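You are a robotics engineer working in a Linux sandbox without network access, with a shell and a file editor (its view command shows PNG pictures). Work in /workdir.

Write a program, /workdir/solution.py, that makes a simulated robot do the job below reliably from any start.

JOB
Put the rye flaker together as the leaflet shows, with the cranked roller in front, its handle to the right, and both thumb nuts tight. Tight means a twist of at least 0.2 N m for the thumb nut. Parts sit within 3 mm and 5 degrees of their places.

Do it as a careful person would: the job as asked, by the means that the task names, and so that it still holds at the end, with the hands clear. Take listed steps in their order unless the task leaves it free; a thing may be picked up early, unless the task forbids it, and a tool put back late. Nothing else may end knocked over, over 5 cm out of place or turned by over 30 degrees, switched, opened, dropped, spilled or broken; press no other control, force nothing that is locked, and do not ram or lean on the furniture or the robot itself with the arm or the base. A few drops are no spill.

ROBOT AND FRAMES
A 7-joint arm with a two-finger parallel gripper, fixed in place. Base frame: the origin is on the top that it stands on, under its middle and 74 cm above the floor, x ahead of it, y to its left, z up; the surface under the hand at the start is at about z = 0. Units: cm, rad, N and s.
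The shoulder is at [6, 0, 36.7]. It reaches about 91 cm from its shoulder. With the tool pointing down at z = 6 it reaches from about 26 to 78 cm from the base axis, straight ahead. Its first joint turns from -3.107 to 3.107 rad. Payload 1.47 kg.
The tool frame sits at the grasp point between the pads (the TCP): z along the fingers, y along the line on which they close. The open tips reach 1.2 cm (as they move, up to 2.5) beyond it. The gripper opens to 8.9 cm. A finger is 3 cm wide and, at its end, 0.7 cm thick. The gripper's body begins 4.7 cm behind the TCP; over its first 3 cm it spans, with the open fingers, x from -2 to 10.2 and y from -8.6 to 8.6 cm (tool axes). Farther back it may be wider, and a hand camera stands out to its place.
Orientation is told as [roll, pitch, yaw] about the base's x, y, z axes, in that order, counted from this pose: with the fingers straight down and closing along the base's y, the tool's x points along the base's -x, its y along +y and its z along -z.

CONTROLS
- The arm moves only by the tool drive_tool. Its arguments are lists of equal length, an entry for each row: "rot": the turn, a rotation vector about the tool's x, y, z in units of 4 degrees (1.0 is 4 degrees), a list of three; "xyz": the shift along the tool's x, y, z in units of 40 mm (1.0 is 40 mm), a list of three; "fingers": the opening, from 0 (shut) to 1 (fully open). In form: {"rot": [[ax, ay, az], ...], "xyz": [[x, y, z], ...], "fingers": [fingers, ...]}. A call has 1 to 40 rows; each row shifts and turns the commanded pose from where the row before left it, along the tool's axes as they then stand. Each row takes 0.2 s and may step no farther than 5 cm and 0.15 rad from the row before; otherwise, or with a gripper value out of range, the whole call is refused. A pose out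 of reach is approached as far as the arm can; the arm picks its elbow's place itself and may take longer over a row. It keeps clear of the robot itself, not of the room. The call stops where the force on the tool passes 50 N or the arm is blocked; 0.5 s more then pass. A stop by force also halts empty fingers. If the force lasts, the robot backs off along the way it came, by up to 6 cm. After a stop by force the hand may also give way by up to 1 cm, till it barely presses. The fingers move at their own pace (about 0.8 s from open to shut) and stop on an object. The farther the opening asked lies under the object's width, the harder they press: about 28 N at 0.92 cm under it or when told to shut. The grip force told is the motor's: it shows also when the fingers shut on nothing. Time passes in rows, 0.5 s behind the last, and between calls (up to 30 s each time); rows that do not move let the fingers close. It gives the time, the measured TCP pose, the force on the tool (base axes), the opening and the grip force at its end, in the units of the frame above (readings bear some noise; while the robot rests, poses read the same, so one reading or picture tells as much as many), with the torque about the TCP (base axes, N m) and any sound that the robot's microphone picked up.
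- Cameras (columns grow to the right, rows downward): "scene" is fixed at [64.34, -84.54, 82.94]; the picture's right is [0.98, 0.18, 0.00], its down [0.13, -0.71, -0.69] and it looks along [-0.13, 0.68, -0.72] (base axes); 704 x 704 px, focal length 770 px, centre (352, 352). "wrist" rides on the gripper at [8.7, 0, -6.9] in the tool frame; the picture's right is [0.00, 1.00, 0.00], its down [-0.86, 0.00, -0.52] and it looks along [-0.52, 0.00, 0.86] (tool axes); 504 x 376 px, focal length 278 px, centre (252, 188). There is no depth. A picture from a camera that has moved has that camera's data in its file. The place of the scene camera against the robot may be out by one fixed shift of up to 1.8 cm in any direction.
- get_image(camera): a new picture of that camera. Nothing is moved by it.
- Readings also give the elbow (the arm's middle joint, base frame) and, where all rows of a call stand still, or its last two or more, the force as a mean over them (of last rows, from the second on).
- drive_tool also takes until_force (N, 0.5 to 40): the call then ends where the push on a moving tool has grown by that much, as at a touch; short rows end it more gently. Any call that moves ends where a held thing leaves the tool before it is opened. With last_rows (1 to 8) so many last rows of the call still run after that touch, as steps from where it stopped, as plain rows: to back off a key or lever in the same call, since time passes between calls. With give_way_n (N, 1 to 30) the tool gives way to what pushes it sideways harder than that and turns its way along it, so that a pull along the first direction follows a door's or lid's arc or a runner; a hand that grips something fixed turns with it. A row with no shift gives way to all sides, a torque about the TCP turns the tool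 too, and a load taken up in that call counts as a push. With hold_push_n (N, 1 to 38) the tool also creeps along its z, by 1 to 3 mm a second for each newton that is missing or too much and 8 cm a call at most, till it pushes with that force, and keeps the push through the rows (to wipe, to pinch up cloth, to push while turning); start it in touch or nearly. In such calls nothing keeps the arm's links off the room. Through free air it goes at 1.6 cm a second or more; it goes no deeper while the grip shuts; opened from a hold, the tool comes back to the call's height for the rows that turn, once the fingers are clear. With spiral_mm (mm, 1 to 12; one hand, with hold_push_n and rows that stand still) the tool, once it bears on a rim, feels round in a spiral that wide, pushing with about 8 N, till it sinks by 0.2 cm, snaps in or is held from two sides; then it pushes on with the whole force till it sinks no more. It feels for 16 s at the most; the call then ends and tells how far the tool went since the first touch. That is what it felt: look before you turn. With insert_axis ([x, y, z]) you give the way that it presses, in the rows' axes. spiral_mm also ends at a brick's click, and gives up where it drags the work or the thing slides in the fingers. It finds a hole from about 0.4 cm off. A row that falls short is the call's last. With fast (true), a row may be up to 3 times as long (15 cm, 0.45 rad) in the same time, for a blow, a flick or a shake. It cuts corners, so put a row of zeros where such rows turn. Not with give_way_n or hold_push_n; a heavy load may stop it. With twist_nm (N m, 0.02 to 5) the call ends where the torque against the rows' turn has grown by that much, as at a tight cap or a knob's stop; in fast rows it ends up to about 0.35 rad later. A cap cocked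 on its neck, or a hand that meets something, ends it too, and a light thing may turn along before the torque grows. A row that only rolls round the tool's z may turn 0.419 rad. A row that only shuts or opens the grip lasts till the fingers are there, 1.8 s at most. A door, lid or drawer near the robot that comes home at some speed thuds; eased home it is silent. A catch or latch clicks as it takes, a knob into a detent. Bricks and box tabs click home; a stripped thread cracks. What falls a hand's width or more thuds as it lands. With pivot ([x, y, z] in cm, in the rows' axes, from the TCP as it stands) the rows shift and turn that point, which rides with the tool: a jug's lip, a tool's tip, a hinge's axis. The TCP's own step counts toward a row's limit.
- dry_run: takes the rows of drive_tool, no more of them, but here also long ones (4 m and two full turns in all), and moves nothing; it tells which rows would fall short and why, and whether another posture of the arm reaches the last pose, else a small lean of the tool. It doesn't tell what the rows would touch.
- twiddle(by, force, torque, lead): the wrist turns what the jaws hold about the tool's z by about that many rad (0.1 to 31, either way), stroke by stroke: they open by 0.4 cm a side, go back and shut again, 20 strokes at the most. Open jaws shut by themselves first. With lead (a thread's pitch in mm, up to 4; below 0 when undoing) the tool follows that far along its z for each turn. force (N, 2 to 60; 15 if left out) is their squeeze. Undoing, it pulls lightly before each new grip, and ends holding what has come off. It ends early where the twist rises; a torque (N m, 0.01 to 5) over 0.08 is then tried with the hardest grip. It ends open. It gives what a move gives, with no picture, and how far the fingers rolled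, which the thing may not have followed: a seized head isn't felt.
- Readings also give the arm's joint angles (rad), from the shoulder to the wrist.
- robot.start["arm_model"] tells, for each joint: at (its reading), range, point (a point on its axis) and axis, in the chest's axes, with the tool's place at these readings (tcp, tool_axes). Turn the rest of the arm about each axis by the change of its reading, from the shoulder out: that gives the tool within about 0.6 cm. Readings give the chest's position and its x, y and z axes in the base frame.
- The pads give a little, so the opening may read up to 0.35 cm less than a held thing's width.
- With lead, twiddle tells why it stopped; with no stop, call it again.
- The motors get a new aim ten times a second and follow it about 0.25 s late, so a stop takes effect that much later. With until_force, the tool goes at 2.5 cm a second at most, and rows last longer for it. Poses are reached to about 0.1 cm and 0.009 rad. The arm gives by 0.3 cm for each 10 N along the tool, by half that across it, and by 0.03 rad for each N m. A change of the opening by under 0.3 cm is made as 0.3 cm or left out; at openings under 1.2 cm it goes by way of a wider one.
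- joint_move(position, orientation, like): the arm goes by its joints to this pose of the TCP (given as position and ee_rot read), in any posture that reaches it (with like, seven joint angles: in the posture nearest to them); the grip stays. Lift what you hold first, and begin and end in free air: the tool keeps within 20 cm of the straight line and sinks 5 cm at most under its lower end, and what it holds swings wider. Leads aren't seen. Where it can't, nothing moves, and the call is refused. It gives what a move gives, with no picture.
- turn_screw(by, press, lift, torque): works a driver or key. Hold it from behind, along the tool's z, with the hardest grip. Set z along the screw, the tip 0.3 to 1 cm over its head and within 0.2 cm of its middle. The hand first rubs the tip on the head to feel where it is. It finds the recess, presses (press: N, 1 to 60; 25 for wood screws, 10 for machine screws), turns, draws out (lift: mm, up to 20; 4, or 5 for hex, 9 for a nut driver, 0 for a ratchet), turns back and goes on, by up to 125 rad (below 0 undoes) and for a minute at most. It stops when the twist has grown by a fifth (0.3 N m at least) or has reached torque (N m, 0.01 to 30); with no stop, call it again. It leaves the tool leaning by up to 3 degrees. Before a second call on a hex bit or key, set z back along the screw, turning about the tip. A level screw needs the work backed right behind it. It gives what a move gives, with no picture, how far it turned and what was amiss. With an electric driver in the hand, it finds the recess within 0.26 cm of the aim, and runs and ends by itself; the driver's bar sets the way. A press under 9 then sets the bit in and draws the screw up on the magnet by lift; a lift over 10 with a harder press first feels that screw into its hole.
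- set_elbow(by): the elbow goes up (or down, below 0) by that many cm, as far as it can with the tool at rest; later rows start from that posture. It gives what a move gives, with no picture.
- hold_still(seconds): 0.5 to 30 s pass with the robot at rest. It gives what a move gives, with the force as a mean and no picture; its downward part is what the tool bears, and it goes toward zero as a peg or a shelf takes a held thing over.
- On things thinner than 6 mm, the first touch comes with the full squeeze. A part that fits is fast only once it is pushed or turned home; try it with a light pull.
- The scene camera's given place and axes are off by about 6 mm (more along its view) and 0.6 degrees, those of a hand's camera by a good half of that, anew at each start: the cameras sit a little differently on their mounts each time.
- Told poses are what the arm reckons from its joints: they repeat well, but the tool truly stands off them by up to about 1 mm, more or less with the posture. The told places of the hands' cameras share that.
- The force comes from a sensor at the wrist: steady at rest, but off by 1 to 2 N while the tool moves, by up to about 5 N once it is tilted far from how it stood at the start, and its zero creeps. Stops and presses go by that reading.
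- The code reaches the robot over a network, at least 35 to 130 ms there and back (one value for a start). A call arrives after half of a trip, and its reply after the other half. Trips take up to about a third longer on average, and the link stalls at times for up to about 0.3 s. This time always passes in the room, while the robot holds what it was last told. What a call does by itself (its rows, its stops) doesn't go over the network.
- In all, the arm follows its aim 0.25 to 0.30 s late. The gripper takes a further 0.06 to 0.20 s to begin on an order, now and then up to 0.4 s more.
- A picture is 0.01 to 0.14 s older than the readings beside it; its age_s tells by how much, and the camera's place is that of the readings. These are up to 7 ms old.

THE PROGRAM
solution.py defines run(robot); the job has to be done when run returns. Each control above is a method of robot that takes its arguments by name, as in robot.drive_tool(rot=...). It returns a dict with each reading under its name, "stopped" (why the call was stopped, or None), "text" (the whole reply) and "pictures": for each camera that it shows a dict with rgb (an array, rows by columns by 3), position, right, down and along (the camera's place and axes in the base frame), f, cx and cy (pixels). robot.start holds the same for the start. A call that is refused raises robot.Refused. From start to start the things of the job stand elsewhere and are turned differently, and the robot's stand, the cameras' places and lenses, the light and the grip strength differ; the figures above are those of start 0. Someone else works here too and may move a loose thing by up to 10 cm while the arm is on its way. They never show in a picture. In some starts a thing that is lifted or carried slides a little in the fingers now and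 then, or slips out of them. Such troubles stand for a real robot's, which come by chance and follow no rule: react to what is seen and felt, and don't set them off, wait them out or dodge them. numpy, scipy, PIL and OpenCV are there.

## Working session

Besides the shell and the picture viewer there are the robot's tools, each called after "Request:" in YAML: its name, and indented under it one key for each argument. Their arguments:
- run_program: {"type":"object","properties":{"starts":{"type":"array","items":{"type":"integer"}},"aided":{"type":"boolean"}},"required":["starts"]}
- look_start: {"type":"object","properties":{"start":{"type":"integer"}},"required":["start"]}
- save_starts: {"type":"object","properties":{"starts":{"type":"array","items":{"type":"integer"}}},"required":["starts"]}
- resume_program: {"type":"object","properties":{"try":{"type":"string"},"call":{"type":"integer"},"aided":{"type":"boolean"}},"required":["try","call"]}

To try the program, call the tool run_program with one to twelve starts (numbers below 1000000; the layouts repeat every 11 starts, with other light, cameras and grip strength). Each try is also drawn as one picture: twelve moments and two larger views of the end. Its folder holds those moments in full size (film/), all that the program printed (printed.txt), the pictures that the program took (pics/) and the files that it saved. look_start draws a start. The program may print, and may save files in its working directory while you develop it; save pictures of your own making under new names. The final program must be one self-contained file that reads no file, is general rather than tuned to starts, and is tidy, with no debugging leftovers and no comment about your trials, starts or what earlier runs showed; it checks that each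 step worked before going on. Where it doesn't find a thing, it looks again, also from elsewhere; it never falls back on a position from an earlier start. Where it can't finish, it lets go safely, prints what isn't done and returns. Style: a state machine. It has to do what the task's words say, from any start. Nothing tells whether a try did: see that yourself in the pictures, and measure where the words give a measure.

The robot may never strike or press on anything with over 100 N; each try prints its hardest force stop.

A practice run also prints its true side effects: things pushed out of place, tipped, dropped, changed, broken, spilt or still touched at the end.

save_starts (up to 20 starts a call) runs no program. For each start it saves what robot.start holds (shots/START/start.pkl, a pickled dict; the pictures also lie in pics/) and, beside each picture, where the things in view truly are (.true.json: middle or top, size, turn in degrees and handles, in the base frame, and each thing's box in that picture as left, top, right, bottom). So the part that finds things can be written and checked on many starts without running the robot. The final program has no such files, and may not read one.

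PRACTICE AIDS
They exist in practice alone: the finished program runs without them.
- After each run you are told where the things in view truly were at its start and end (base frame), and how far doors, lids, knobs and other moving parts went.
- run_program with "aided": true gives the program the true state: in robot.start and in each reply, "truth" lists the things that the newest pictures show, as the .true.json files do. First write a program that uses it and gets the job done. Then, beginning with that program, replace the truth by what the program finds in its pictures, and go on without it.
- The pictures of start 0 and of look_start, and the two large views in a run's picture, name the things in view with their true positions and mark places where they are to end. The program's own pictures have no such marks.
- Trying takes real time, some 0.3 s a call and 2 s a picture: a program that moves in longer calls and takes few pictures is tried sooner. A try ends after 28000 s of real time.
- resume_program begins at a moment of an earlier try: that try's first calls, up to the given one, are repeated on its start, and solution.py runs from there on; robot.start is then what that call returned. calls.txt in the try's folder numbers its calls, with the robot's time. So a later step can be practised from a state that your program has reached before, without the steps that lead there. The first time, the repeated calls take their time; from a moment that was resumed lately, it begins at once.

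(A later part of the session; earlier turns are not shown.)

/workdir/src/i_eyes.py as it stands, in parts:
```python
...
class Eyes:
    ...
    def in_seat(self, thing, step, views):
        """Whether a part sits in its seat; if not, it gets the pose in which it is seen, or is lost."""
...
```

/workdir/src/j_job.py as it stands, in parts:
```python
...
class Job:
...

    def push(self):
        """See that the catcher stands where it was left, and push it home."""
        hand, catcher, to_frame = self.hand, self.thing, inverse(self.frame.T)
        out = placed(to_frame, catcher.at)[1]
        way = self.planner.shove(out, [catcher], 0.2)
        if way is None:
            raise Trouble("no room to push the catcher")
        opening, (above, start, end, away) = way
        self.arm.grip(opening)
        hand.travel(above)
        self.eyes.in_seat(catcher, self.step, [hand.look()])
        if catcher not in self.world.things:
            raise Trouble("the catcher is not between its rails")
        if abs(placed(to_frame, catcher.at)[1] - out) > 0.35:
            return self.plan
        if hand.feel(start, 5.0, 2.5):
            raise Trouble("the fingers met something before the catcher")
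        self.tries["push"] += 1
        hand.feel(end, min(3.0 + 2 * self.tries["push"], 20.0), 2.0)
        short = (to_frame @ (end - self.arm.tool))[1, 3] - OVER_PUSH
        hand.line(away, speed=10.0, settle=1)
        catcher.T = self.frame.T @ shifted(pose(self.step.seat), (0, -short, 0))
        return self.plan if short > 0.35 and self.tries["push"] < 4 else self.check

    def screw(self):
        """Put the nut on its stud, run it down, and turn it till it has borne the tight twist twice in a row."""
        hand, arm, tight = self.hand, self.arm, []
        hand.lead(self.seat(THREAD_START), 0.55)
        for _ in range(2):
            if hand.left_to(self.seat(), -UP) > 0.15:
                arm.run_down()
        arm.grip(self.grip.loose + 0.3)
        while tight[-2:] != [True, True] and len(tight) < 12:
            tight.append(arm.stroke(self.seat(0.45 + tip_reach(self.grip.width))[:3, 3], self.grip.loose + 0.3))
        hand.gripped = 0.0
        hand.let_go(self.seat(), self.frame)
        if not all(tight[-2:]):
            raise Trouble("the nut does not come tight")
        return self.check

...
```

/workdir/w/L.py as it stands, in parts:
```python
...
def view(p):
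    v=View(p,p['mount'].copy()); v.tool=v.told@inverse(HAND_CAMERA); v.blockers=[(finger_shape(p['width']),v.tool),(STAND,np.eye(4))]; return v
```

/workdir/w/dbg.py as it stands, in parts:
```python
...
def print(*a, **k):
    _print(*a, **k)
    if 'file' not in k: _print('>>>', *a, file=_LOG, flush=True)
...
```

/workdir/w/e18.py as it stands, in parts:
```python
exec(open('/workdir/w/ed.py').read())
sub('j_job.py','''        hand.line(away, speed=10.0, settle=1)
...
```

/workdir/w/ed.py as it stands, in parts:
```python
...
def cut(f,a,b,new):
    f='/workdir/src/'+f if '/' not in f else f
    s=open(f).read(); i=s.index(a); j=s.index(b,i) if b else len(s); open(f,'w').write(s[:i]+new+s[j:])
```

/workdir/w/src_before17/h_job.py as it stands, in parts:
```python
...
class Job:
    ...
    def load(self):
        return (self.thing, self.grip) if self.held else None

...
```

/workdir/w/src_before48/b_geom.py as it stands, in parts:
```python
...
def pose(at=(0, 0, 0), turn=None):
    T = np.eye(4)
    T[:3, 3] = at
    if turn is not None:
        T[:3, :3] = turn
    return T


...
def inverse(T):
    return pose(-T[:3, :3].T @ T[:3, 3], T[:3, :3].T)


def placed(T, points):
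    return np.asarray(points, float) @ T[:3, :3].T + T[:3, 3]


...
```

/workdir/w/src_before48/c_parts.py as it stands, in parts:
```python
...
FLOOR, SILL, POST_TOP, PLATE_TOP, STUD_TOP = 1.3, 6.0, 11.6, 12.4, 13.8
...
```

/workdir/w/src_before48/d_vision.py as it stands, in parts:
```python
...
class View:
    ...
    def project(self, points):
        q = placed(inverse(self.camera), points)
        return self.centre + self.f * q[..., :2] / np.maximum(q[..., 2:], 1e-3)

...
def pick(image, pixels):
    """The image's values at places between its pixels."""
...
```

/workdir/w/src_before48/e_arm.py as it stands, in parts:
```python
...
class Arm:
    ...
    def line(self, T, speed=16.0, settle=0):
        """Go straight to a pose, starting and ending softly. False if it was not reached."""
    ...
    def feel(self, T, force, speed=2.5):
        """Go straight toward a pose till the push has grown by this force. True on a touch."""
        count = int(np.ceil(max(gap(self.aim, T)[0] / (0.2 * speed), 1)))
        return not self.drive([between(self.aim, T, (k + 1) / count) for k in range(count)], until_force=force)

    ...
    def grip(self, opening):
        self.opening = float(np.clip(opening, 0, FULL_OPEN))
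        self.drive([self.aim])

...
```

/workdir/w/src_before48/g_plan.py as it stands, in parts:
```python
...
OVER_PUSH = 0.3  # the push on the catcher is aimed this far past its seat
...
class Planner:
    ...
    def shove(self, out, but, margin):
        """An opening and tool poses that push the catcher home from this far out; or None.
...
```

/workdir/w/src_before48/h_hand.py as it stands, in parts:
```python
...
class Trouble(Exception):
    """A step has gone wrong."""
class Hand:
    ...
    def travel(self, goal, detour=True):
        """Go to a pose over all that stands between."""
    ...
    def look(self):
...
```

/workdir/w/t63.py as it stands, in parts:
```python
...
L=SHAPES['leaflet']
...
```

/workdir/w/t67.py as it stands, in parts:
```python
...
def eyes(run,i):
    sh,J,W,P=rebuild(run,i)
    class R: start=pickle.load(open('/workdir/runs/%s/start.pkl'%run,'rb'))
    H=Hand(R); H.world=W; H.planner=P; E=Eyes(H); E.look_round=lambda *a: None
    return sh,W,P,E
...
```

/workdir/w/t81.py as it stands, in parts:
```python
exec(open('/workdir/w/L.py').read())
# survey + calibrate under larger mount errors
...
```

```bash
cd /workdir; python3 w/show.py 047_start81 22,23,24,25 1.5; n=$(grep -n "met something before" runs/047_start81/log.txt | head -1 | cut -d: -f1); sed -n "$((n-75)),$((n+75))p" runs/047_start81/log.txt | grep -v "SWEEP" | cut -c1-200 | grep -v "fit catcher"; sed -n "$((n-22)),$((n))p" runs/047_start81/log.txt | cut -c1-200
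```

```text
113 drive 3  t 196.8 [60.43 -2.04 17.14] F [-0.2  0.1 -0.4] w 2.85 0.0 q   
114 joint 0  t 197.9 [64.04 -5.22 11.16] F [-0.7 -0.1  0. ] w 2.85 0.1 q [-0.2  0.7  0.1  1.6  0.   0.9 -2.6]  
115 picture 21
    in_seat catcher False 
== plan catcher catcher
    grip tilt 18 w 5.6 cost 1.23 park False at [57.61  0.5   1.39]
== push catcher catcher
116 drive 1  t 199.9 [64.03 -5.24 11.28] F [-0.4  0.  -0.2] w 2.85 0.1 q   
117 drive 1  t 201.0 [64.02 -5.18 13.27] F [-0.5 -0.1  0. ] w 2.85 0.1 q   
118 joint 0  t 201.9 [64.42 -5.52 11.22] F [-0.3  0.1 -0.3] w 2.85 0.0 q [-0.2  0.8  0.1  1.6  0.   0.9 -2.6]  
119 picture 22
    in_seat catcher False 
== plan catcher catcher
    grip tilt 18 w 5.6 cost 1.23 park False at [56.76  1.26  1.37]
== push catcher catcher
120 drive 1  t 203.8 [64.38 -5.48 11.21] F [-0.1  0.1 -0.2] w 2.85 0.1 q   
121 joint 0  t 205.2 [63.03 -4.34 13.38] F [-0.1  0.3 -0.2] w 2.85 0.1 q [-0.2  0.8  0.1  1.4  0.1  1.2 -2.6]  
122 drive 2  t 206.2 [62.99 -4.3  11.31] F [-0.4 -0.1 -0.2] w 2.85 0.2 q   
123 picture 23
    in_seat catcher False 
124 drive 12 {'until_force': 5.0} t 209.9 [63.12 -4.35  6.63] F [-0.4  0.  -0.1] w 2.85 0.0 q  stopped in row 12: the force on the tool changed by as much as was asked; the commanded po 
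>>> trouble: the fingers met something before the catcher
== recover catcher catcher
125 drive 1  t 211.3 [63.09 -4.33  6.68] F [-0.4  0.1 -0.1] w 6.51 0.0 q   
126 drive 15 {'until_force': 10.0} t 214.9 [64.8  -5.82 13.35] F [-0.2  0.2 -0.1] w 6.51 0.0 q   
== plan catcher catcher
    grip tilt 18 w 5.6 cost 1.23 park False at [56.77  1.22  1.32]
== push catcher catcher
127 drive 1  t 216.6 [64.81 -5.89 13.35] F [-0.1  0.  -0.2] w 2.85 0.1 q   
128 joint 0  t 217.9 [63.09 -4.32 11.42] F [-0.3 -0.1  0. ] w 2.85 0.0 q [-0.2  0.8  0.1  1.4  0.1  1.2 -2.6]  
129 picture 24
    in_seat catcher False 
== plan catcher catcher
    grip tilt 18 w 5.6 cost 1.23 park False at [57.44  0.64  1.34]
== push catcher catcher
130 drive 1  t 219.9 [63.08 -4.35 11.4 ] F [-0.3  0.   0. ] w 2.85 0.1 q   
131 joint 0  t 221.2 [64.19 -5.32 13.21] F [-0.4  0.  -0.3] w 2.85 0.0 q [-0.2  0.7  0.1  1.6  0.   1.  -2.6]  
132 drive 2  t 222.2 [64.18 -5.31 11.2 ] F [-0.5  0.1 -0.2] w 2.85 0.2 q   
133 picture 25
    in_seat catcher False 
134 drive 12 {'until_force': 5.0} t 226.0 [64.2  -5.33  5.27] F [-0.3 -0.1  0. ] w 2.85 0.0 q   
135 drive 17 {'until_force': 5.0} t 230.0 [59.54 -1.28  5.49] F [ 2.4 -2.2 -0.9] w 2.85 0.0 q   
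136 drive 9  t 232.4 [62.33 -3.63 13.57] F [-0.4 -0.1 -0.3] w 2.85 0.0 q   
== check catcher catcher
137 picture 26
    fit frame score 0.72 d [-0.01  0.   -0.01] r [0.01 0.01 0.03]
    frame True [53.58  4.07 -0.05] 48.51 
121 joint 0  t 205.2 [63.03 -4.34 13.38] F [-0.1  0.3 -0.2] w 2.85 0.1 q [-0.2  0.8  0.1  1.4  0.1  1.2 -2.6]  
122 drive 2  t 206.2 [62.99 -4.3  11.31] F [-0.4 -0.1 -0.2] w 2.85 0.2 q   
123 picture 23
    fit catcher score 0.36 d [-0.02 -0.   -0.05] r [-0.05 -0.09 -0.06]
    fit catcher score 0.35 d [-0.03 -0.   -0.04] r [-0.22 -0.11  0.03]
    fit catcher score 0.34 d [-0.03 -0.   -0.04] r [-0.37 -0.11  0.02]
    fit catcher score 0.35 d [-0.03 -0.01 -0.03] r [-0.5  -0.11  0.03]
    fit catcher score 0.41 d [-0.03  0.03 -0.02] r [-0.85 -0.12  0.03]
    fit catcher score 0.46 d [-0.03 -0.18  0.02] r [-1.03 -0.11  0.22]
    fit catcher score 0.52 d [-0.03  0.23  0.01] r [-1.65 -0.09  0.2 ]
    fit catcher score 0.56 d [-0.02 -0.08  0.07] r [-1.72 -0.15  0.42]
    fit catcher score 0.51 d [-0.02 -0.    0.08] r [-1.75 -0.12  0.22]
    fit catcher score 0.55 d [-0.01  0.04  0.09] r [-1.58 -0.24  0.37]
    fit catcher score 0.42 d [-0.01 -0.11  0.05] r [-0.84  0.05  0.49]
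    fit catcher score 0.40 d [-0.02  0.19  0.16] r [-1.65  0.04  0.38]
    fit catcher score 0.34 d [-0.01 -0.12  0.1 ] r [-0.55 -0.05  0.42]
    fit catcher score 0.32 d [0.01 0.06 0.13] r [-0.78 -0.06  0.61]
    fit catcher score 0.35 d [0.02 0.1  0.12] r [-0.12 -0.16  0.6 ]
    fit catcher score 0.35 d [0.01 0.05 0.17] r [-0.2   0.05  0.49]
    fit catcher score 0.32 d [0.02 0.01 0.16] r [0.24 0.05 0.59]
    in_seat catcher False 
124 drive 12 {'until_force': 5.0} t 209.9 [63.12 -4.35  6.63] F [-0.4  0.  -0.1] w 2.85 0.0 q  stopped in row 12: the force on the tool changed by as much as was asked; the commanded po 
>>> trouble: the fingers met something before the catcher
```

View /workdir/w/a.png

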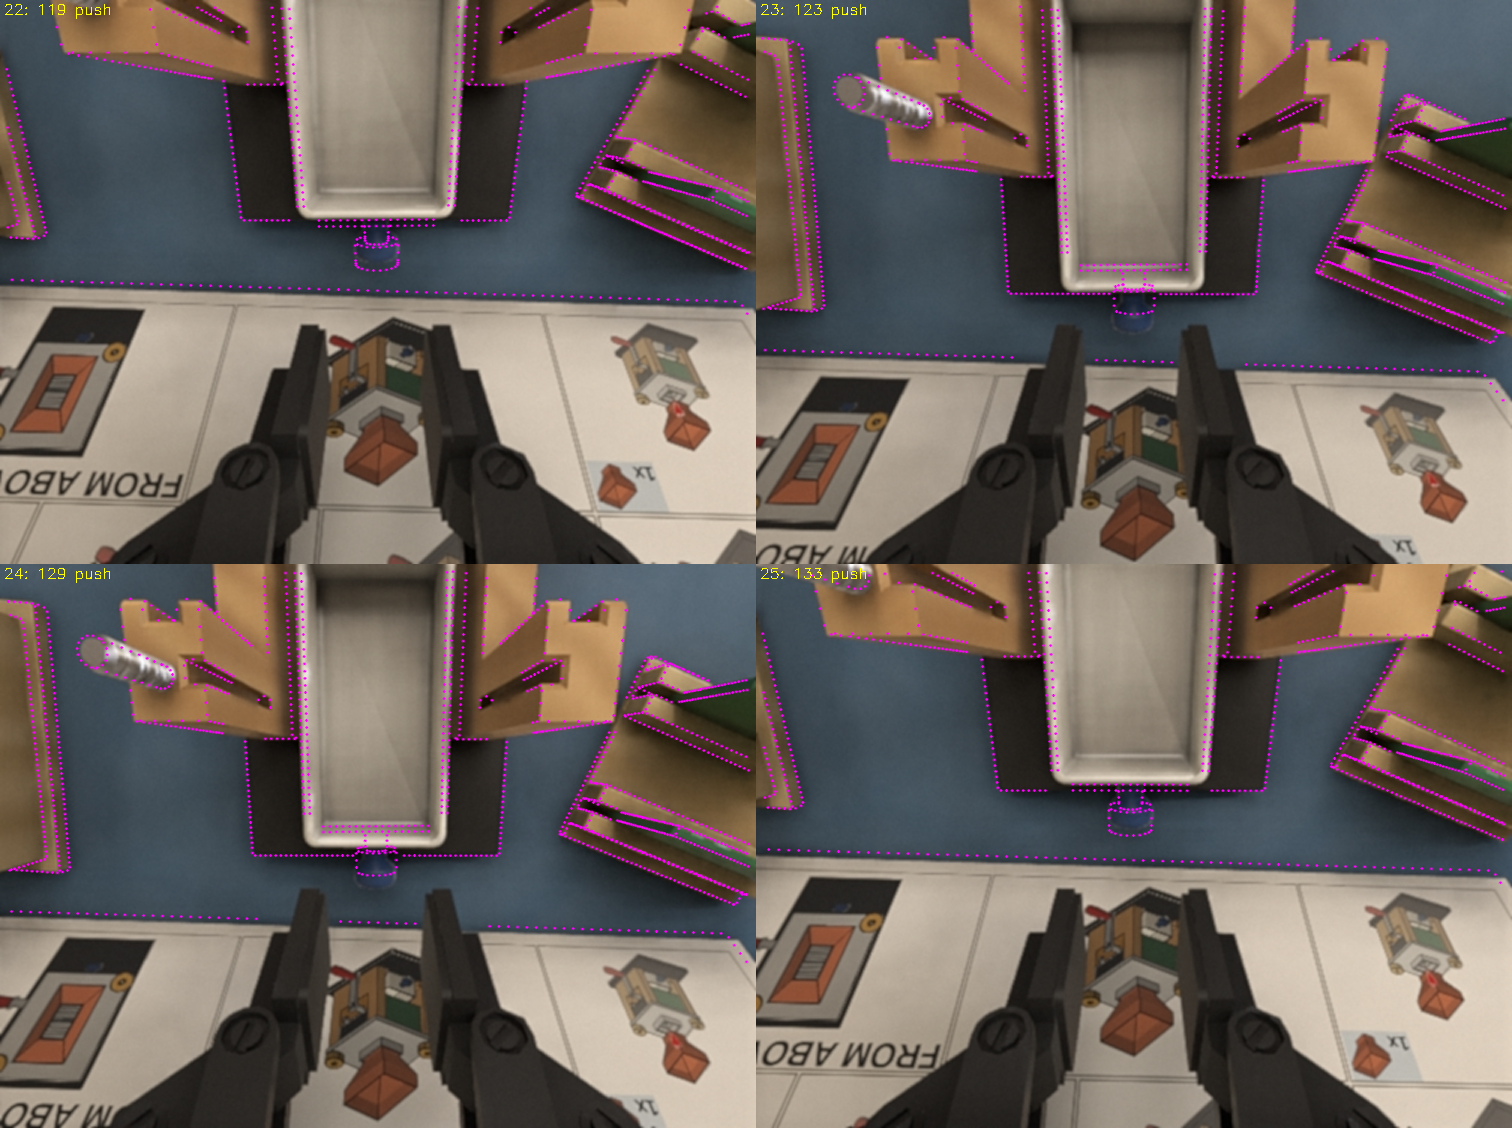

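```bash
cd /workdir; grep -n "catcher" src/c_parts.py; grep -n "def catcher" -A22 src/c_parts.py; sed -n '/^class Shape/,/^def /p' src/b_geom.py; grep -n "OVER_PUSH\|STRADDLE" src/*.py | head
```

```text
31:def catcher_shape():
92:    "catcher": catcher_shape(),
107:COLOURS = {"frame": "wood", "rest": "wood", "holder": "wood", "leaflet": "pale", "catcher": "pale",
112:MARKS = {"catcher": ("blue", (0, -7.0, 1.8)), "cranked roller": ("red", (9.4, 0, -5.85))}
115:TURNS = dict.fromkeys(SHAPES, 2) | {"frame": 1, "leaflet": 1, "catcher": 1, "cranked roller": 1, "nut": 12}
124:TIPPED = {"catcher": [(0, -90, 1), (1, 90, 2), (1, -90, 2), (1, 180, 2)],
173:STEPS = ([Step("catcher", (0, 0, FLOOR), 1.2)]
190:    "catcher": [Pinch(ALONG_X, (0, y, 1.7), 5.6, 0.7, cost=0.1 * abs(y + 2)) for y in (-3.8, -2, 0, 2, 3.8)]
31:def catcher_shape():
32-    """Its edges are rounded: only its foot, its knob and the outline of its rim show sharply."""
33-    sides = [((s * 2.69, -4.9), (s * 2.69, 4.9)) for s in SIDES] + [((-2.2, s * 5.39), (2.2, s * 5.39)) for s in SIDES]
34-    soft = [rod((*a, 3.29), (*b, 3.29), 0.11) for a, b in sides] + walls((2.78, 5.48), (2.6, 5.3), (0.3, 3.29))
35-    foot = Solid(box(2.69, 5.39, (0, 0.3)).corners, [np.array([(*a, 0), (*b, 0)]) for a, b in sides])
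36-    knob = [rod((0, -5.5, 1.8), (0, -6.5, 1.8), 0.47), rod((0, -6.5, 1.8), (0, -7.45, 1.8), 0.87)]
37-    return Shape([Solid(solid.corners, tube=solid.tube) for solid in soft] + [foot] + knob)
38-
39-
40-def tongues(height):
41-    return [box(0.3, (s * 3.55, s * 3.95), (0, height)) for s in SIDES]
42-
43-
44-def bearing_shape():
45-    horns = [box(0.8, (s * 2.6, s * 3.55), (2.0, 3.0)) for s in SIDES]
46-    return Shape([box(0.8, 3.55, (0, 2.0)), box(0.8, 1.5, (2.0, 3.0))] + horns + tongues(3.0), step=0.15)
47-
48-
49-def roller_shape(cranked):
50-    solids = [rod((-r, 0, 0), (r, 0, 0), radius) for r, radius in ((1.5, 2.0), (3.5, 0.8))]
51-    solids.append(rod((-5.6, 0, 0), (6.8 if cranked else 5.6, 0, 0), 0.5))
52-    if cranked:
53-        solids += [box((6.8, 7.2), 0.72, (-6.55, 0.7)), rod((7.2, 0, -5.85), (11.5, 0, -5.85), 0.85)]
class Shape:
    """A union of convex solids, with points along the edges that can be seen on it."""

    def __init__(self, solids, rings=(), step=0.25):
        self.solids = solids
        self.planes = np.vstack([s.planes for s in solids])
        self.first_plane = np.cumsum([0] + [len(s.planes) for s in solids[:-1]])
        self.corners = np.vstack([s.corners for s in solids])
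        self.low, self.high = self.corners.min(0), self.corners.max(0)
        self.middle = (self.low + self.high) / 2
        self.radius = np.linalg.norm(self.corners - self.middle, axis=1).max()
        self.step = step
        points, tangents = [], []
        for a, b in (line for s in solids for line in s.lines):
            length = np.linalg.norm(b - a)
            count = max(1, int(length / step))
            points.append(a + (b - a) * (np.arange(count)[:, None] + 0.5) / count)
            tangents.append(np.tile((b - a) / length, (count, 1)))
        self.points, self.tangents = np.zeros((0, 3)), np.zeros((0, 3))
        if points:
            points, tangents = np.vstack(points), np.vstack(tangents)
            keep = self.is_edge(points, tangents)
            self.points, self.tangents = points[keep], tangents[keep]
        for centre, axis, radius in list(rings) + [r for s in solids for r in s.rings]:
            points, tangents = circle(np.array(centre), np.array(axis), radius, max(16, int(2 * PI * radius / step)))
            self.points, self.tangents = np.vstack([self.points, points]), np.vstack([self.tangents, tangents])
        tubes = [np.linspace(s.corners[:12], s.corners[12:], 6).reshape(-1, 3) for s in solids if s.tube]
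        self.probes = np.vstack([self.corners, self.points] + tubes)

    def filling(self):
        """Points all through its body."""
        points = np.random.default_rng(0).uniform(self.low, self.high, (3000, 3))
        return points[self.distance(points) < 0][:80]

    def distance(self, points):
        """Roughly how far points lie outside (below 0: inside)."""
        heights = points @ self.planes[:, :3].T + self.planes[:, 3]
        return np.maximum.reduceat(heights, self.first_plane, axis=1).min(1)

    def nearest(self, points, most):
        """The least distance of these points, if it is under `most`."""
        points = points[np.all((points > self.low - most) & (points < self.high + most), axis=1)]
        return min(most, self.distance(points).min()) if len(points) else most

    def is_edge(self, points, tangents):
        """False where solids meet flush, or inside."""
        u = np.cross(tangents, np.eye(3)[np.argmin(np.abs(tangents), axis=1)])
        u /= np.linalg.norm(u, axis=1, keepdims=True)
        v = np.cross(tangents, u)
        angles = (np.arange(16) + 0.5) * PI / 8
        inside = sum(self.distance(points + 0.02 * (np.cos(a) * u + np.sin(a) * v)) < 1e-4 for a in angles)
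        return (inside != 8) & (inside != 16)

    def edges(self, eye):
        """Edge points and tangents, with the outlines of the round solids as the eye has them."""
        points, tangents = [self.points], [self.tangents]
        for start, end, radius in (s.tube for s in self.solids if s.tube):
            length = np.linalg.norm(end - start)
            axis = (end - start) / length
            out = eye - start - axis * ((eye - start) @ axis)
            far = np.linalg.norm(out)
            if far > 1.2 * radius:
                count = max(2, int(length / self.step))
                along = start + (end - start) * (np.arange(count)[:, None] + 0.5) / count
                aside = np.cross(axis, out / far) * np.sqrt(1 - (radius / far) ** 2)
                for s in (-1, 1):
                    points.append(along + radius * (s * aside + out * radius / far ** 2))
                    tangents.append(np.tile(axis, (count, 1)))
        return np.vstack(points), np.vstack(tangents)

    def crossing(self, eye, points, grown=0.0):
        """Where the rays from the eye (0) through the points (1) first enter the shape; inf if never."""
        rate = (points - eye) @ self.planes[:, :3].T
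        height = self.planes[:, :3] @ eye + self.planes[:, 3] - grown
        t = -height / np.where(np.abs(rate) < 1e-9, 1e-9, rate)
        enter = np.maximum.reduceat(np.where(rate <= -1e-9, t, 0.0), self.first_plane, axis=1)
        leave = np.minimum.reduceat(np.where(rate <= -1e-9, np.inf, t), self.first_plane, axis=1)
        return np.where(enter < leave, enter, np.inf).min(1)


def apart(shape, T, other, U, most):
src/g_plan.py:13:STRADDLE = 2.8  # the opening that has the catcher's knob between the fingers
src/g_plan.py:14:OVER_PUSH = 0.3  # the push on the catcher is aimed this far past its seat
src/g_plan.py:370:            corner = placed(tool, (-side * 1.55, 0, tip_reach(STRADDLE)))
src/g_plan.py:376:        ways = [(STRADDLE, astride(out - run_up, side, first), astride(OVER_PUSH, side, last))
src/g_plan.py:379:        ways += [(0.0, end_on(out - 1.0, yaw), end_on(OVER_PUSH, yaw)) for yaw in (0, PI)]
src/j_job.py:253:        short = (to_frame @ (end - self.arm.tool))[1, 3] - OVER_PUSH
```

```bash
cd /workdir; cat > w/t82.py <<'EOF'
exec(open('/workdir/w/L.py').read())
rows=[]
for r in sorted(glob.glob('/workdir/runs/04[67]_*/shots.pkl')):
    run=r.split('/')[3]; sh=load(run+'/')
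    for i,p in enumerate(sh):
        if p['state']=='push':
            F=dict(p['things'])['frame']; C=dict(p['things'])['catcher']
            rows.append((run,i,{k:v for k,v in p.items()},F,C))
pickle.dump(rows,open('/workdir/w/pushpics.pkl','wb'))
ims=[]
for run,i,p,F,C in rows:
    v=view(p); out=placed(inverse(F),C[:3,3])
    # top view rectified at rim level
    xs=np.arange(-5,5,0.05); ys=np.arange(-16,-4,0.05)
    P=np.stack(np.meshgrid(xs,ys[::-1],[out[2]+3.4]),-1)[:,:,0]
    im=pick(v.rgb,v.project(placed(F,P)))[:,:,::-1].copy()
    y=int((-4-(out[1]-5.5))/0.05); cv2.line(im,(0,y),(30,y),(255,0,255)); cv2.line(im,(170,y),(200,y),(255,0,255))
    cv2.putText(im,'%s %d %.1f'%(run[1:3]+run[9:],i,out[1]),(2,12),0,.45,(0,255,255)); ims.append(im)
while len(ims)%8: ims.append(ims[0]*0)
cv2.imwrite('/workdir/w/a.png',np.vstack([np.hstack(ims[k:k+8]) for k in range(0,len(ims),8)]))
print(len(rows))
EOF
python3 w/t82.py
```

```text
41
```

View /workdir/w/a.png

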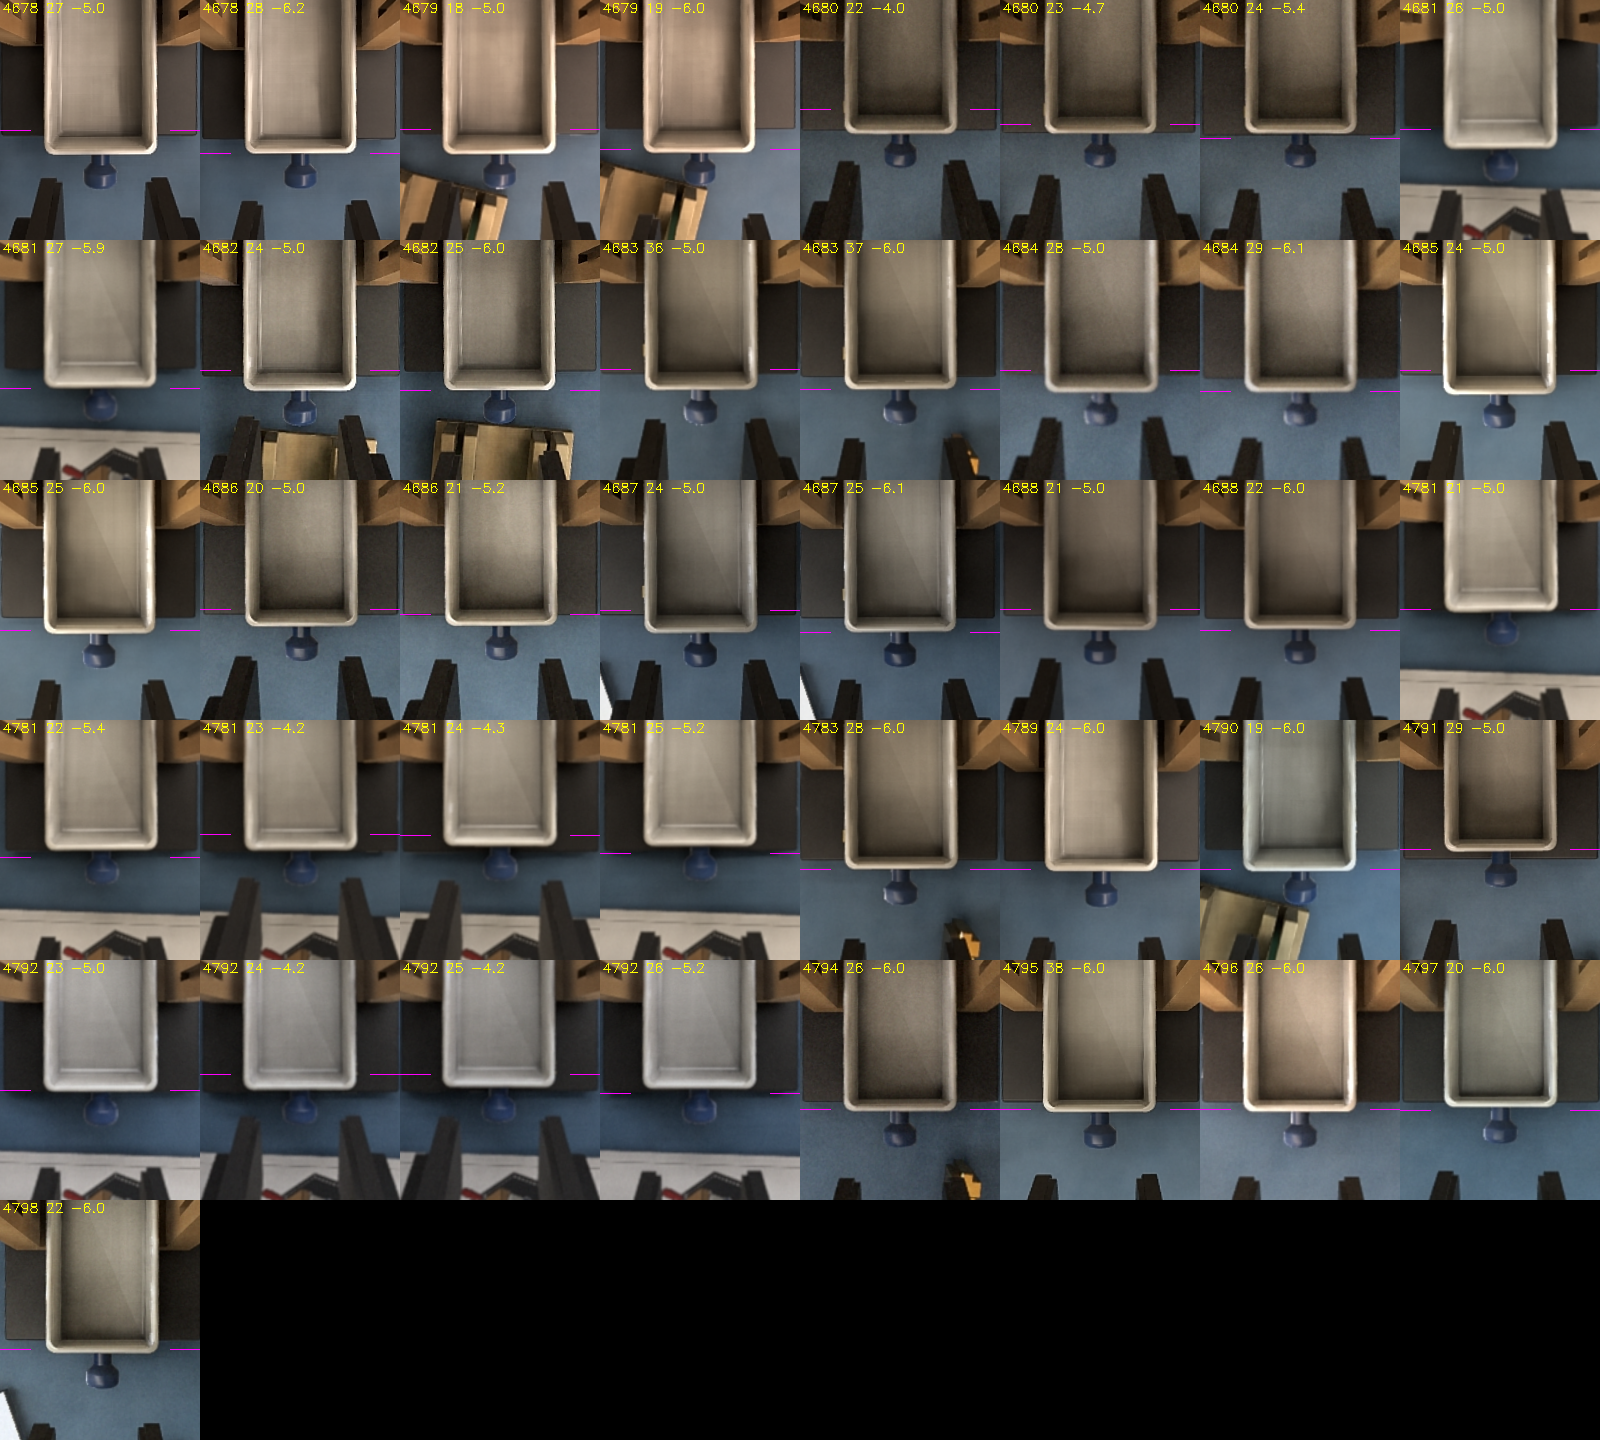

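```bash
cd /workdir; python3 - <<'EOF'
exec(open('/workdir/w/ed.py').read())
cut('j_job.py','    def push(self):','    def screw(self):','''    def push(self):
        """See that the catcher stands no farther out than it was left, and push it home."""
        hand, catcher, frame = self.hand, self.thing, self.frame.T
        out = placed(inverse(frame), catcher.at)[1]
        way = self.planner.shove(out, [catcher], 0.2)
        if way is None:
            raise Trouble("no room to push the catcher")
        opening, (above, start, end, away) = way
        self.arm.grip(opening)
        hand.travel(above)
        self.eyes.in_seat(catcher, self.step, [hand.look()])
        if catcher not in self.world.things:
            raise Trouble("the catcher is not between its rails")
        if placed(inverse(frame), catcher.at)[1] < out - 0.35:
            return self.plan
        if hand.feel(start, 5.0, 2.5):
            catcher.T = frame @ pose((0, out - 0.8, FLOOR))
            raise Trouble("the fingers met something before the catcher")
        self.tries["push"] += 1
        hand.feel(end, min(3.0 + 2 * self.tries["push"], 20.0), 2.0)
        short = (inverse(frame) @ (end - self.arm.tool))[1, 3] - OVER_PUSH
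        hand.line(away, speed=10.0, settle=1)
        catcher.T = frame @ pose((0, -short, FLOOR))
        return self.plan if short > 0.35 and self.tries["push"] < 4 else self.check

''')
EOF
for r in 047_start94 047_start90; do echo "##### $r"; for n in $(grep -n ">>> trouble" runs/$r/log.txt | cut -d: -f1); do sed -n "$((n-24)),$((n+14))p" runs/$r/log.txt | grep -v "SWEEP" | cut -c1-190; echo ------; done; done
```

```text
##### 047_start94
    fit None score 0.48 d [ 0.    0.   -0.01] r [ 0.01  0.23 -0.02]
    fit None score 0.41 d [ 0.69 -0.02 -0.5 ] r [ 0.01  2.69 -0.06]
    fit None score 0.48 d [0. 0. 0.] r [ 0.01  0.2  -0.02]
    fit None score 0.41 d [ 0.67 -0.02 -0.48] r [ 0.01  2.68 -0.07]
    hold  
    fit frame score 0.90 d [ 0.   -0.01  0.  ] r [ 0.01  0.01 -0.02]
    frame True [ 38.18 -35.05   0.06] -174.67 
268 drive 3  t 451.1 [ 33.8  -35.47  15.78] F [ 0.4  0.6 -0.4] w 1.6 27.8 q   
== insert keeper keeper
269 drive 10 {'until_force': 4.0} t 453.9 [ 33.79 -35.48  12.45] F [0.2 1.  0.8] w 1.6 28.1 q  stopped in row 10: the force on the tool changed by as much as was asked; the commanded po 
270 drive 1  t 454.9 [ 33.79 -35.48  12.44] F [0.1 0.7 0. ] w 2.48 0.1 q   
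271 drive 1  t 455.8 [ 33.79 -35.48  12.44] F [0.1 0.7 0. ] w 2.48 0.0 q   
272 drive 7  t 457.9 [ 33.83 -35.46  19.43] F [ 0.8  0.6 -0.3] w 2.48 0.1 q   
== check keeper keeper
273 picture 63
    fit frame score 0.91 d [0.02 0.01 0.  ] r [ 0.01  0.   -0.02]
    frame True [ 38.16 -35.06   0.06] -174.69 
    fit keeper score 0.75 d [0.01 0.   0.02] r [-0.05  0.03  0.06]
    fit keeper score 0.86 d [ 0.04  0.2  -0.06] r [-0.06  0.07 -0.01]
    fit keeper score 0.68 d [ 0.03 -0.17 -0.08] r [ 0.11  0.29 -0.02]
    fit keeper score 0.49 d [ 0.01 -0.01 -0.12] r [-0.26  0.1   0.39]
    fit keeper score 0.45 d [-0.06  0.05 -0.15] r [ 0.78 -0.09 -0.49]
    fit keeper score 0.47 d [-0.08  0.16 -0.1 ] r [ 0.32 -0.95 -0.61]
    in_seat keeper False 
>>> trouble: the keeper does not sit in its seat
== recover keeper keeper
274 drive 1  t 459.2 [ 33.82 -35.45  19.41] F [ 0.7  0.5 -0.2] w 2.48 0.0 q   
== plan keeper keeper
    grip tilt 0 w 1.6 cost 0.00 park False at [ 33.76 -35.67   9.6 ]
== reach keeper keeper
275 drive 1  t 461.2 [ 33.82 -35.45  19.41] F [ 0.5  0.7 -0.1] w 3.6 0.1 q   
276 joint 0  t 465.7 [ 33.76 -35.7   19.82] F [ 0.4  0.6 -0.2] w 3.6 0.0 q [-0.9  0.1  0.   2.3  0.   0.7 -2.6]  
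277 picture 64
    fit frame score 0.92 d [ 0.02 -0.02 -0.01] r [-0.    0.01  0.07]
    frame True [ 38.14 -35.04   0.05] -174.62 
    measure frame True [-0.02  0.01 -0.01] 0.1 
    fit keeper score 0.87 d [-0.04 -0.31 -0.32] r [-0.23 -0.15  0.03]
    fit keeper score 0.64 d [-0.07 -0.   -0.  ] r [ 0.   -0.   -0.05]
------
418 drive 1  t 796.4 [ 42.2  -29.51  15.32] F [ 0.5  1.5 -0.3] w 3.47 0.0 q   
419 drive 7  t 798.5 [ 42.17 -29.49  22.33] F [ 0.2  1.2 -0.8] w 3.47 0.1 q   
== check nut nut
420 picture 93
    fit frame score 0.88 d [ 0.01 -0.01 -0.  ] r [ 0.   -0.01 -0.13]
    frame True [ 38.1  -35.07   0.04] -174.32 
    fit nut score 0.92 d [ 0.03  0.01 -0.14] r [ 1.15  0.21 -0.  ]
    fit nut score 0.71 d [-0.14 -0.01 -0.28] r [ 0.55  0.51 -0.  ]
    fit nut score 0.41 d [ 0.04 -0.03  0.01] r [0.03 0.11 0.  ]
    fit nut score 0.38 d [-0.14 -0.04 -0.18] r [-0.05 -0.3   0.  ]
    fit nut score 0.13 d [-0.02 -0.02 -0.02] r [-0.05 -0.04 -0.  ]
    fit nut score 0.11 d [-0.03  0.06 -0.03] r [-0.19 -0.23 -0.  ]
    in_seat nut True 
== plan nut nut
    grip tilt 0 w 2.6 cost 0.00 park False at [ 28.07 -18.95   0.01]
== reach nut nut
421 drive 1  t 800.8 [ 42.16 -29.49  22.32] F [ 0.4  1.  -0.6] w 4.56 0.0 q   
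422 joint 0  t 804.8 [ 27.99 -18.94  11.79] F [ 0.6  1.  -0.4] w 4.56 0.0 q [-0.7 -0.1 -0.   2.9 -0.   0.3  1.7]  
423 drive 2  t 805.8 [ 28.05 -18.9    9.83] F [ 0.4  1.2 -0.5] w 4.56 0.1 q   
424 picture 94
    among nut 0.30 [ 27.3  -19.43   0.  ] up 1.00
    fit nut score 0.87 d [ 0.02  0.02 -0.  ] r [ 0.   -0.   -1.93]
    measure nut False [0. 0. 0.] 0.0 
>>> trouble: the nut is not where it was
== recover nut nut
425 drive 1  t 807.0 [ 28.04 -18.9    9.84] F [ 0.4  1.2 -0.3] w 4.56 0.1 q   
426 drive 15 {'until_force': 10.0} t 810.7 [ 28.12 -18.97  16.92] F [ 0.6  1.4 -0.6] w 4.56 0.0 q   
== plan nut nut
    grip tilt 0 w 2.6 cost 0.00 park False at [ 28.07 -18.95   0.01]
== find nut nut
427 drive 1  t 812.1 [ 28.12 -18.96  16.91] F [ 0.8  1.5 -0.9] w 8.88 0.1 q   
428 joint 0  t 815.0 [ 31.29 -21.71  26.31] F [ 0.5  1.  -0.6] w 8.88 0.0 q [-0.7 -0.5 -0.   2.7 -0.   0.8  0. ]  
429 picture 95
430 drive 1  t 816.0 [ 31.29 -21.71  26.3 ] F [ 0.5  1.  -0.5] w 8.88 0.1 q   
431 joint 0  t 818.7 [ 25.2  -22.12  26.33] F [ 0.5  1.3 -0.6] w 8.88 0.1 q [-0.8 -0.6  0.   2.7 -0.1  1.   1.6]  
432 picture 96
------
##### 047_start90
    fit bearing score 0.50 d [ 0.01 -0.19 -0.04] r [0.39 0.66 0.31]
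    in_seat bearing True 
== plan bearing bearing
    grip tilt 0 w 1.6 cost 0.00 park False at [34.31 25.19  0.  ]
== reach bearing bearing
110 drive 1  t 197.2 [60.52 -4.94 16.19] F [0.1 0.1 0.2] w 3.56 0.1 q   
111 drive 2  t 198.6 [60.45 -4.92 20.27] F [-0.1  0.1  0.4] w 3.56 0.0 q   
112 joint 0  t 200.6 [34.23 25.16 12.27] F [ 0.4 -0.2  0.2] w 3.56 0.0 q [ 0.7  0.1  0.   2.6 -0.   0.4 -0.2]  
113 drive 2  t 201.6 [34.31 25.21 10.31] F [ 0.1 -0.2  0.3] w 3.56 0.1 q   
114 picture 27
    measure bearing True [ 0.    0.02 -0.  ] 0.2 
== take bearing bearing
115 drive 1  t 202.8 [34.35 25.25  8.81] F [0.1 0.  0.2] w 3.56 0.1 q   
116 drive 3 {'until_force': 5.0} t 204.0 [34.35 25.23  7.29] F [ 0.2 -0.4  0.3] w 3.56 0.1 q   
117 picture 28
    fit bearing score 0.91 d [-0.    0.08 -0.08] r [0.43 0.01 0.13]
118 drive 8 {'until_force': 5.0} t 206.4 [34.35 25.23  3.3 ] F [0.1 0.  0.3] w 3.56 0.0 q   
119 drive 1  t 207.6 [34.33 25.22  3.29] F [-0.3 -0.3  0.5] w 1.6 20.9 q   
120 drive 2  t 208.6 [34.33 25.23  3.29] F [-0.1 -0.4  0.2] w 1.6 20.9 q   
121 picture 29
    fit bearing score 0.85 d [-0.06 -0.01  0.02] r [ 0.04 -0.44  0.03]
122 drive 3  t 210.5 [34.32 25.21  5.51] F [0.  0.3 0.4] w 0.31 0.1 q  stopped in row 3: the held thing left the tool; the commanded pose is now the measured one 
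    SHORT from [ 0.71  0.46  0.01  2.54 -0.03  0.15 -0.13] [34.32 25.21  3.31] to [34.31 25.21  5.5 ] [-0. -0. -1.] now [ 0.71  0.37  0.01  2.56 -0.02  0.21 -0.13] [34.32 25.21  5.51] time: 
>>> trouble: the bearing has left the fingers
== recover bearing bearing
123 drive 1  t 211.7 [34.32 25.2   5.48] F [0.  0.  0.3] w 2.52 0.0 q   
124 drive 14 {'until_force': 10.0} t 215.2 [34.28 25.25 12.54] F [0.2 0.1 0.3] w 2.52 0.1 q   
== plan bearing bearing
    grip tilt 0 w 1.6 cost 0.00 park False at [34.31 25.21  0.  ]
== find bearing bearing
125 drive 1  t 216.6 [34.33 25.19 12.52] F [ 0.2 -0.3  0.1] w 8.88 0.0 q   
126 joint 0  t 217.9 [37.48 28.08 26.42] F [-0.1 -0.5  0.3] w 8.88 0.0 q [ 0.7 -0.1  0.   2.4  0.   0.8 -0. ]  
127 picture 30
128 drive 1  t 218.8 [37.48 28.07 26.34] F [ 0.2 -0.1  0.2] w 8.88 0.1 q   
129 joint 0  t 221.5 [37.05 21.9  26.28] F [ 0.1 -0.3  0.4] w 8.88 0.1 q [ 0.6 -0.2  0.   2.5 -0.1  0.9  1.6]  
130 picture 31
------
== plan bearing bearing
    grip tilt 0 w 1.6 cost 0.00 park False at [34.29 25.22 -0.  ]
== reach bearing bearing
140 drive 1  t 243.9 [34.14 27.44 22.16] F [ 0.2 -0.4  0.4] w 3.61 0.1 q   
141 joint 0  t 249.2 [34.27 25.19 12.23] F [ 0.4 -0.2  0.1] w 3.61 0.1 q [ 1.1  0.1 -0.3  2.6  0.1  0.4  2.9]  
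142 drive 2  t 250.2 [34.27 25.2  10.27] F [0.1 0.  0.4] w 3.61 0.0 q   
143 picture 35
    measure bearing True [-0.04 -0.04 -0.  ] 0.1 
== take bearing bearing
144 drive 1  t 251.5 [34.32 25.25  8.78] F [-0.5 -0.5 -0.1] w 3.61 0.0 q   
145 drive 4 {'until_force': 5.0} t 252.9 [34.42 25.24  7.23] F [ 0.  -0.6  0.2] w 3.61 0.1 q   
146 picture 36
    fit bearing score 0.87 d [-0.01 -0.15 -0.11] r [-0.86 -0.03 -0.01]
147 drive 8 {'until_force': 5.0} t 255.3 [34.23 25.17  3.22] F [ 0.  -0.1  0.2] w 3.61 0.1 q   
148 drive 1  t 256.5 [34.21 25.16  3.34] F [ 0.5 -0.4  1.2] w 1.6 20.6 q   
149 drive 2  t 257.6 [34.22 25.17  3.34] F [ 0.1 -0.6  0.2] w 1.6 21.0 q   
150 picture 37
    fit bearing score 0.78 d [-0.05 -0.01 -0.03] r [-0.01 -0.57 -0.12]
151 drive 3  t 259.0 [34.3  25.18  5.42] F [ 0.  -0.2 -1.7] w 1.6 20.9 q   
== carry bearing bearing
152 drive 4  t 260.7 [34.39 25.2  13.4 ] F [-0.2  0.1 -2.2] w 1.6 21.2 q   
153 joint 0  t 262.8 [52.16  1.43 20.2 ] F [-0.1 -0.8  0.8] w 0.45 0.1 q [0.  0.2 0.  2.2 0.  0.7 2.1] the held thing left the tool; the commanded pose is now the measured one {'heard': 'thu
>>> trouble: the bearing has left the fingers
== recover bearing bearing
154 drive 1  t 264.0 [52.09  1.77 20.18] F [-0.1 -0.6  0.2] w 2.52 0.0 q   
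== plan bearing bearing
    grip tilt 0 w 1.6 cost 0.00 park False at [34.25 25.18 -0.01]
== find bearing bearing
155 drive 1  t 265.4 [52.09  1.77 20.17] F [ 0.  -0.2  0.3] w 8.88 0.1 q   
156 joint 0  t 268.7 [56.43  1.65 26.35] F [-0.1 -0.3  0.5] w 8.88 0.1 q [ 0.   0.1  0.   2.1 -0.   0.8  0. ]  
157 picture 38
158 drive 1  t 269.6 [56.41  1.63 26.32] F [-0.1 -0.4  0.3] w 8.88 0.0 q   
159 joint 0  t 272.4 [52.16 -2.81 26.33] F [ 0.1 -0.4  0.2] w 8.88 0.1 q [ 0.1  0.1 -0.1  2.2 -0.1  0.9  1.6]  
160 picture 39
161 drive 1  t 273.3 [52.18 -2.8  26.31] F [-0.1 -0.1  0.4] w 8.88 0.1 q   
------
   cpu 10.9
    leaflet [ 62.06 -10.86] -135 | frame [56.57 -2.8 ] 151 | rest [ 42.66 -16.01] 64 | cranked roller [ 39.23 -14.33] -115 | plain roller [ 46.12 -17.7 ] -115 | holder [70.33 11.92] 47 | pan
== plan bearing bearing
    grip tilt 38 w 7.9 cost 4.72 park True at [51.68  2.4   0.81]
== reach bearing bearing
170 drive 1  t 298.7 [51.65  4.95 21.41] F [-0.2 -0.3  0.6] w 8.88 0.0 q   
171 joint 0  t 301.6 [46.03  5.23 11.73] F [ 0.1 -0.2  0.3] w 8.88 0.1 q [ 0.1  0.2  0.   2.5 -0.   0.4 -2.5]  
172 drive 8  t 303.9 [46.09  5.3  11.88] F [-0.1 -0.8  0.2] w 8.88 0.1 q   
173 drive 3  t 305.1 [46.07  5.22  7.85] F [-0.4 -1.   0. ] w 8.88 0.0 q   
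174 picture 43
    measure bearing True [-0.01 -0.05 -0.  ] 0.3 
== take bearing bearing
175 drive 1  t 307.0 [46.98  4.78  6.61] F [-0.3 -1.1 -0.1] w 8.88 0.0 q   
176 drive 3 {'until_force': 5.0} t 308.2 [47.8   4.4   5.48] F [ 0.  -0.9  0. ] w 8.88 0.1 q   
177 picture 44
    fit bearing score 0.85 d [ 0.02 -0.   -0.02] r [ 0.36 -0.47  0.15]
178 drive 8 {'until_force': 5.0} t 310.6 [49.98  3.3   2.3 ] F [-0.4 -1.2  0.2] w 8.88 0.0 q   
179 drive 1  t 311.8 [49.97  3.28  2.3 ] F [-0.7 -1.   0.8] w 7.87 20.8 q   
180 drive 2  t 312.8 [49.97  3.29  2.3 ] F [-0.8 -1.   0.5] w 7.87 21.6 q   
181 picture 45
    fit bearing score 0.91 d [-0.03 -0.01  0.03] r [0.   0.09 0.01]
182 drive 3  t 314.3 [49.92  3.26  4.49] F [-0.4 -1.  -2.5] w 7.87 21.2 q   
== park bearing bearing
>>> trouble: no free way
== recover bearing bearing
== back_out bearing bearing
183 drive 27 {'until_force': 20.0} t 321.4 [50.09  3.18 17.63] F [-0.5 -1.  -2.7] w 7.87 21.2 q   
== park bearing bearing
184 drive 8  t 324.7 [50.1   3.2  17.66] F [ 0.  -0.1 -2.5] w 7.87 20.8 q   
185 drive 1  t 325.9 [50.12  3.14 19.64] F [-0.1 -0.4 -2.6] w 7.87 20.5 q   
186 drive 1  t 327.2 [50.08  3.23 21.59] F [-0.3 -0.5 -2.2] w 7.87 21.4 q   
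187 joint 0  t 329.1 [46.09 28.1  10.95] F [-0.1  0.  -1.6] w 7.87 21.1 q [ 0.1  0.8  0.2  1.7  0.6  1.3 -2.5]  
188 drive 3  t 330.3 [46.12 28.11  6.99] F [-0.1  0.3 -1.6] w 7.87 21.0 q   
189 drive 3  t 331.5 [46.12 28.1   6.99] F [-0.1  0.1 -1.5] w 7.87 21.4 q   
190 picture 46
------
```

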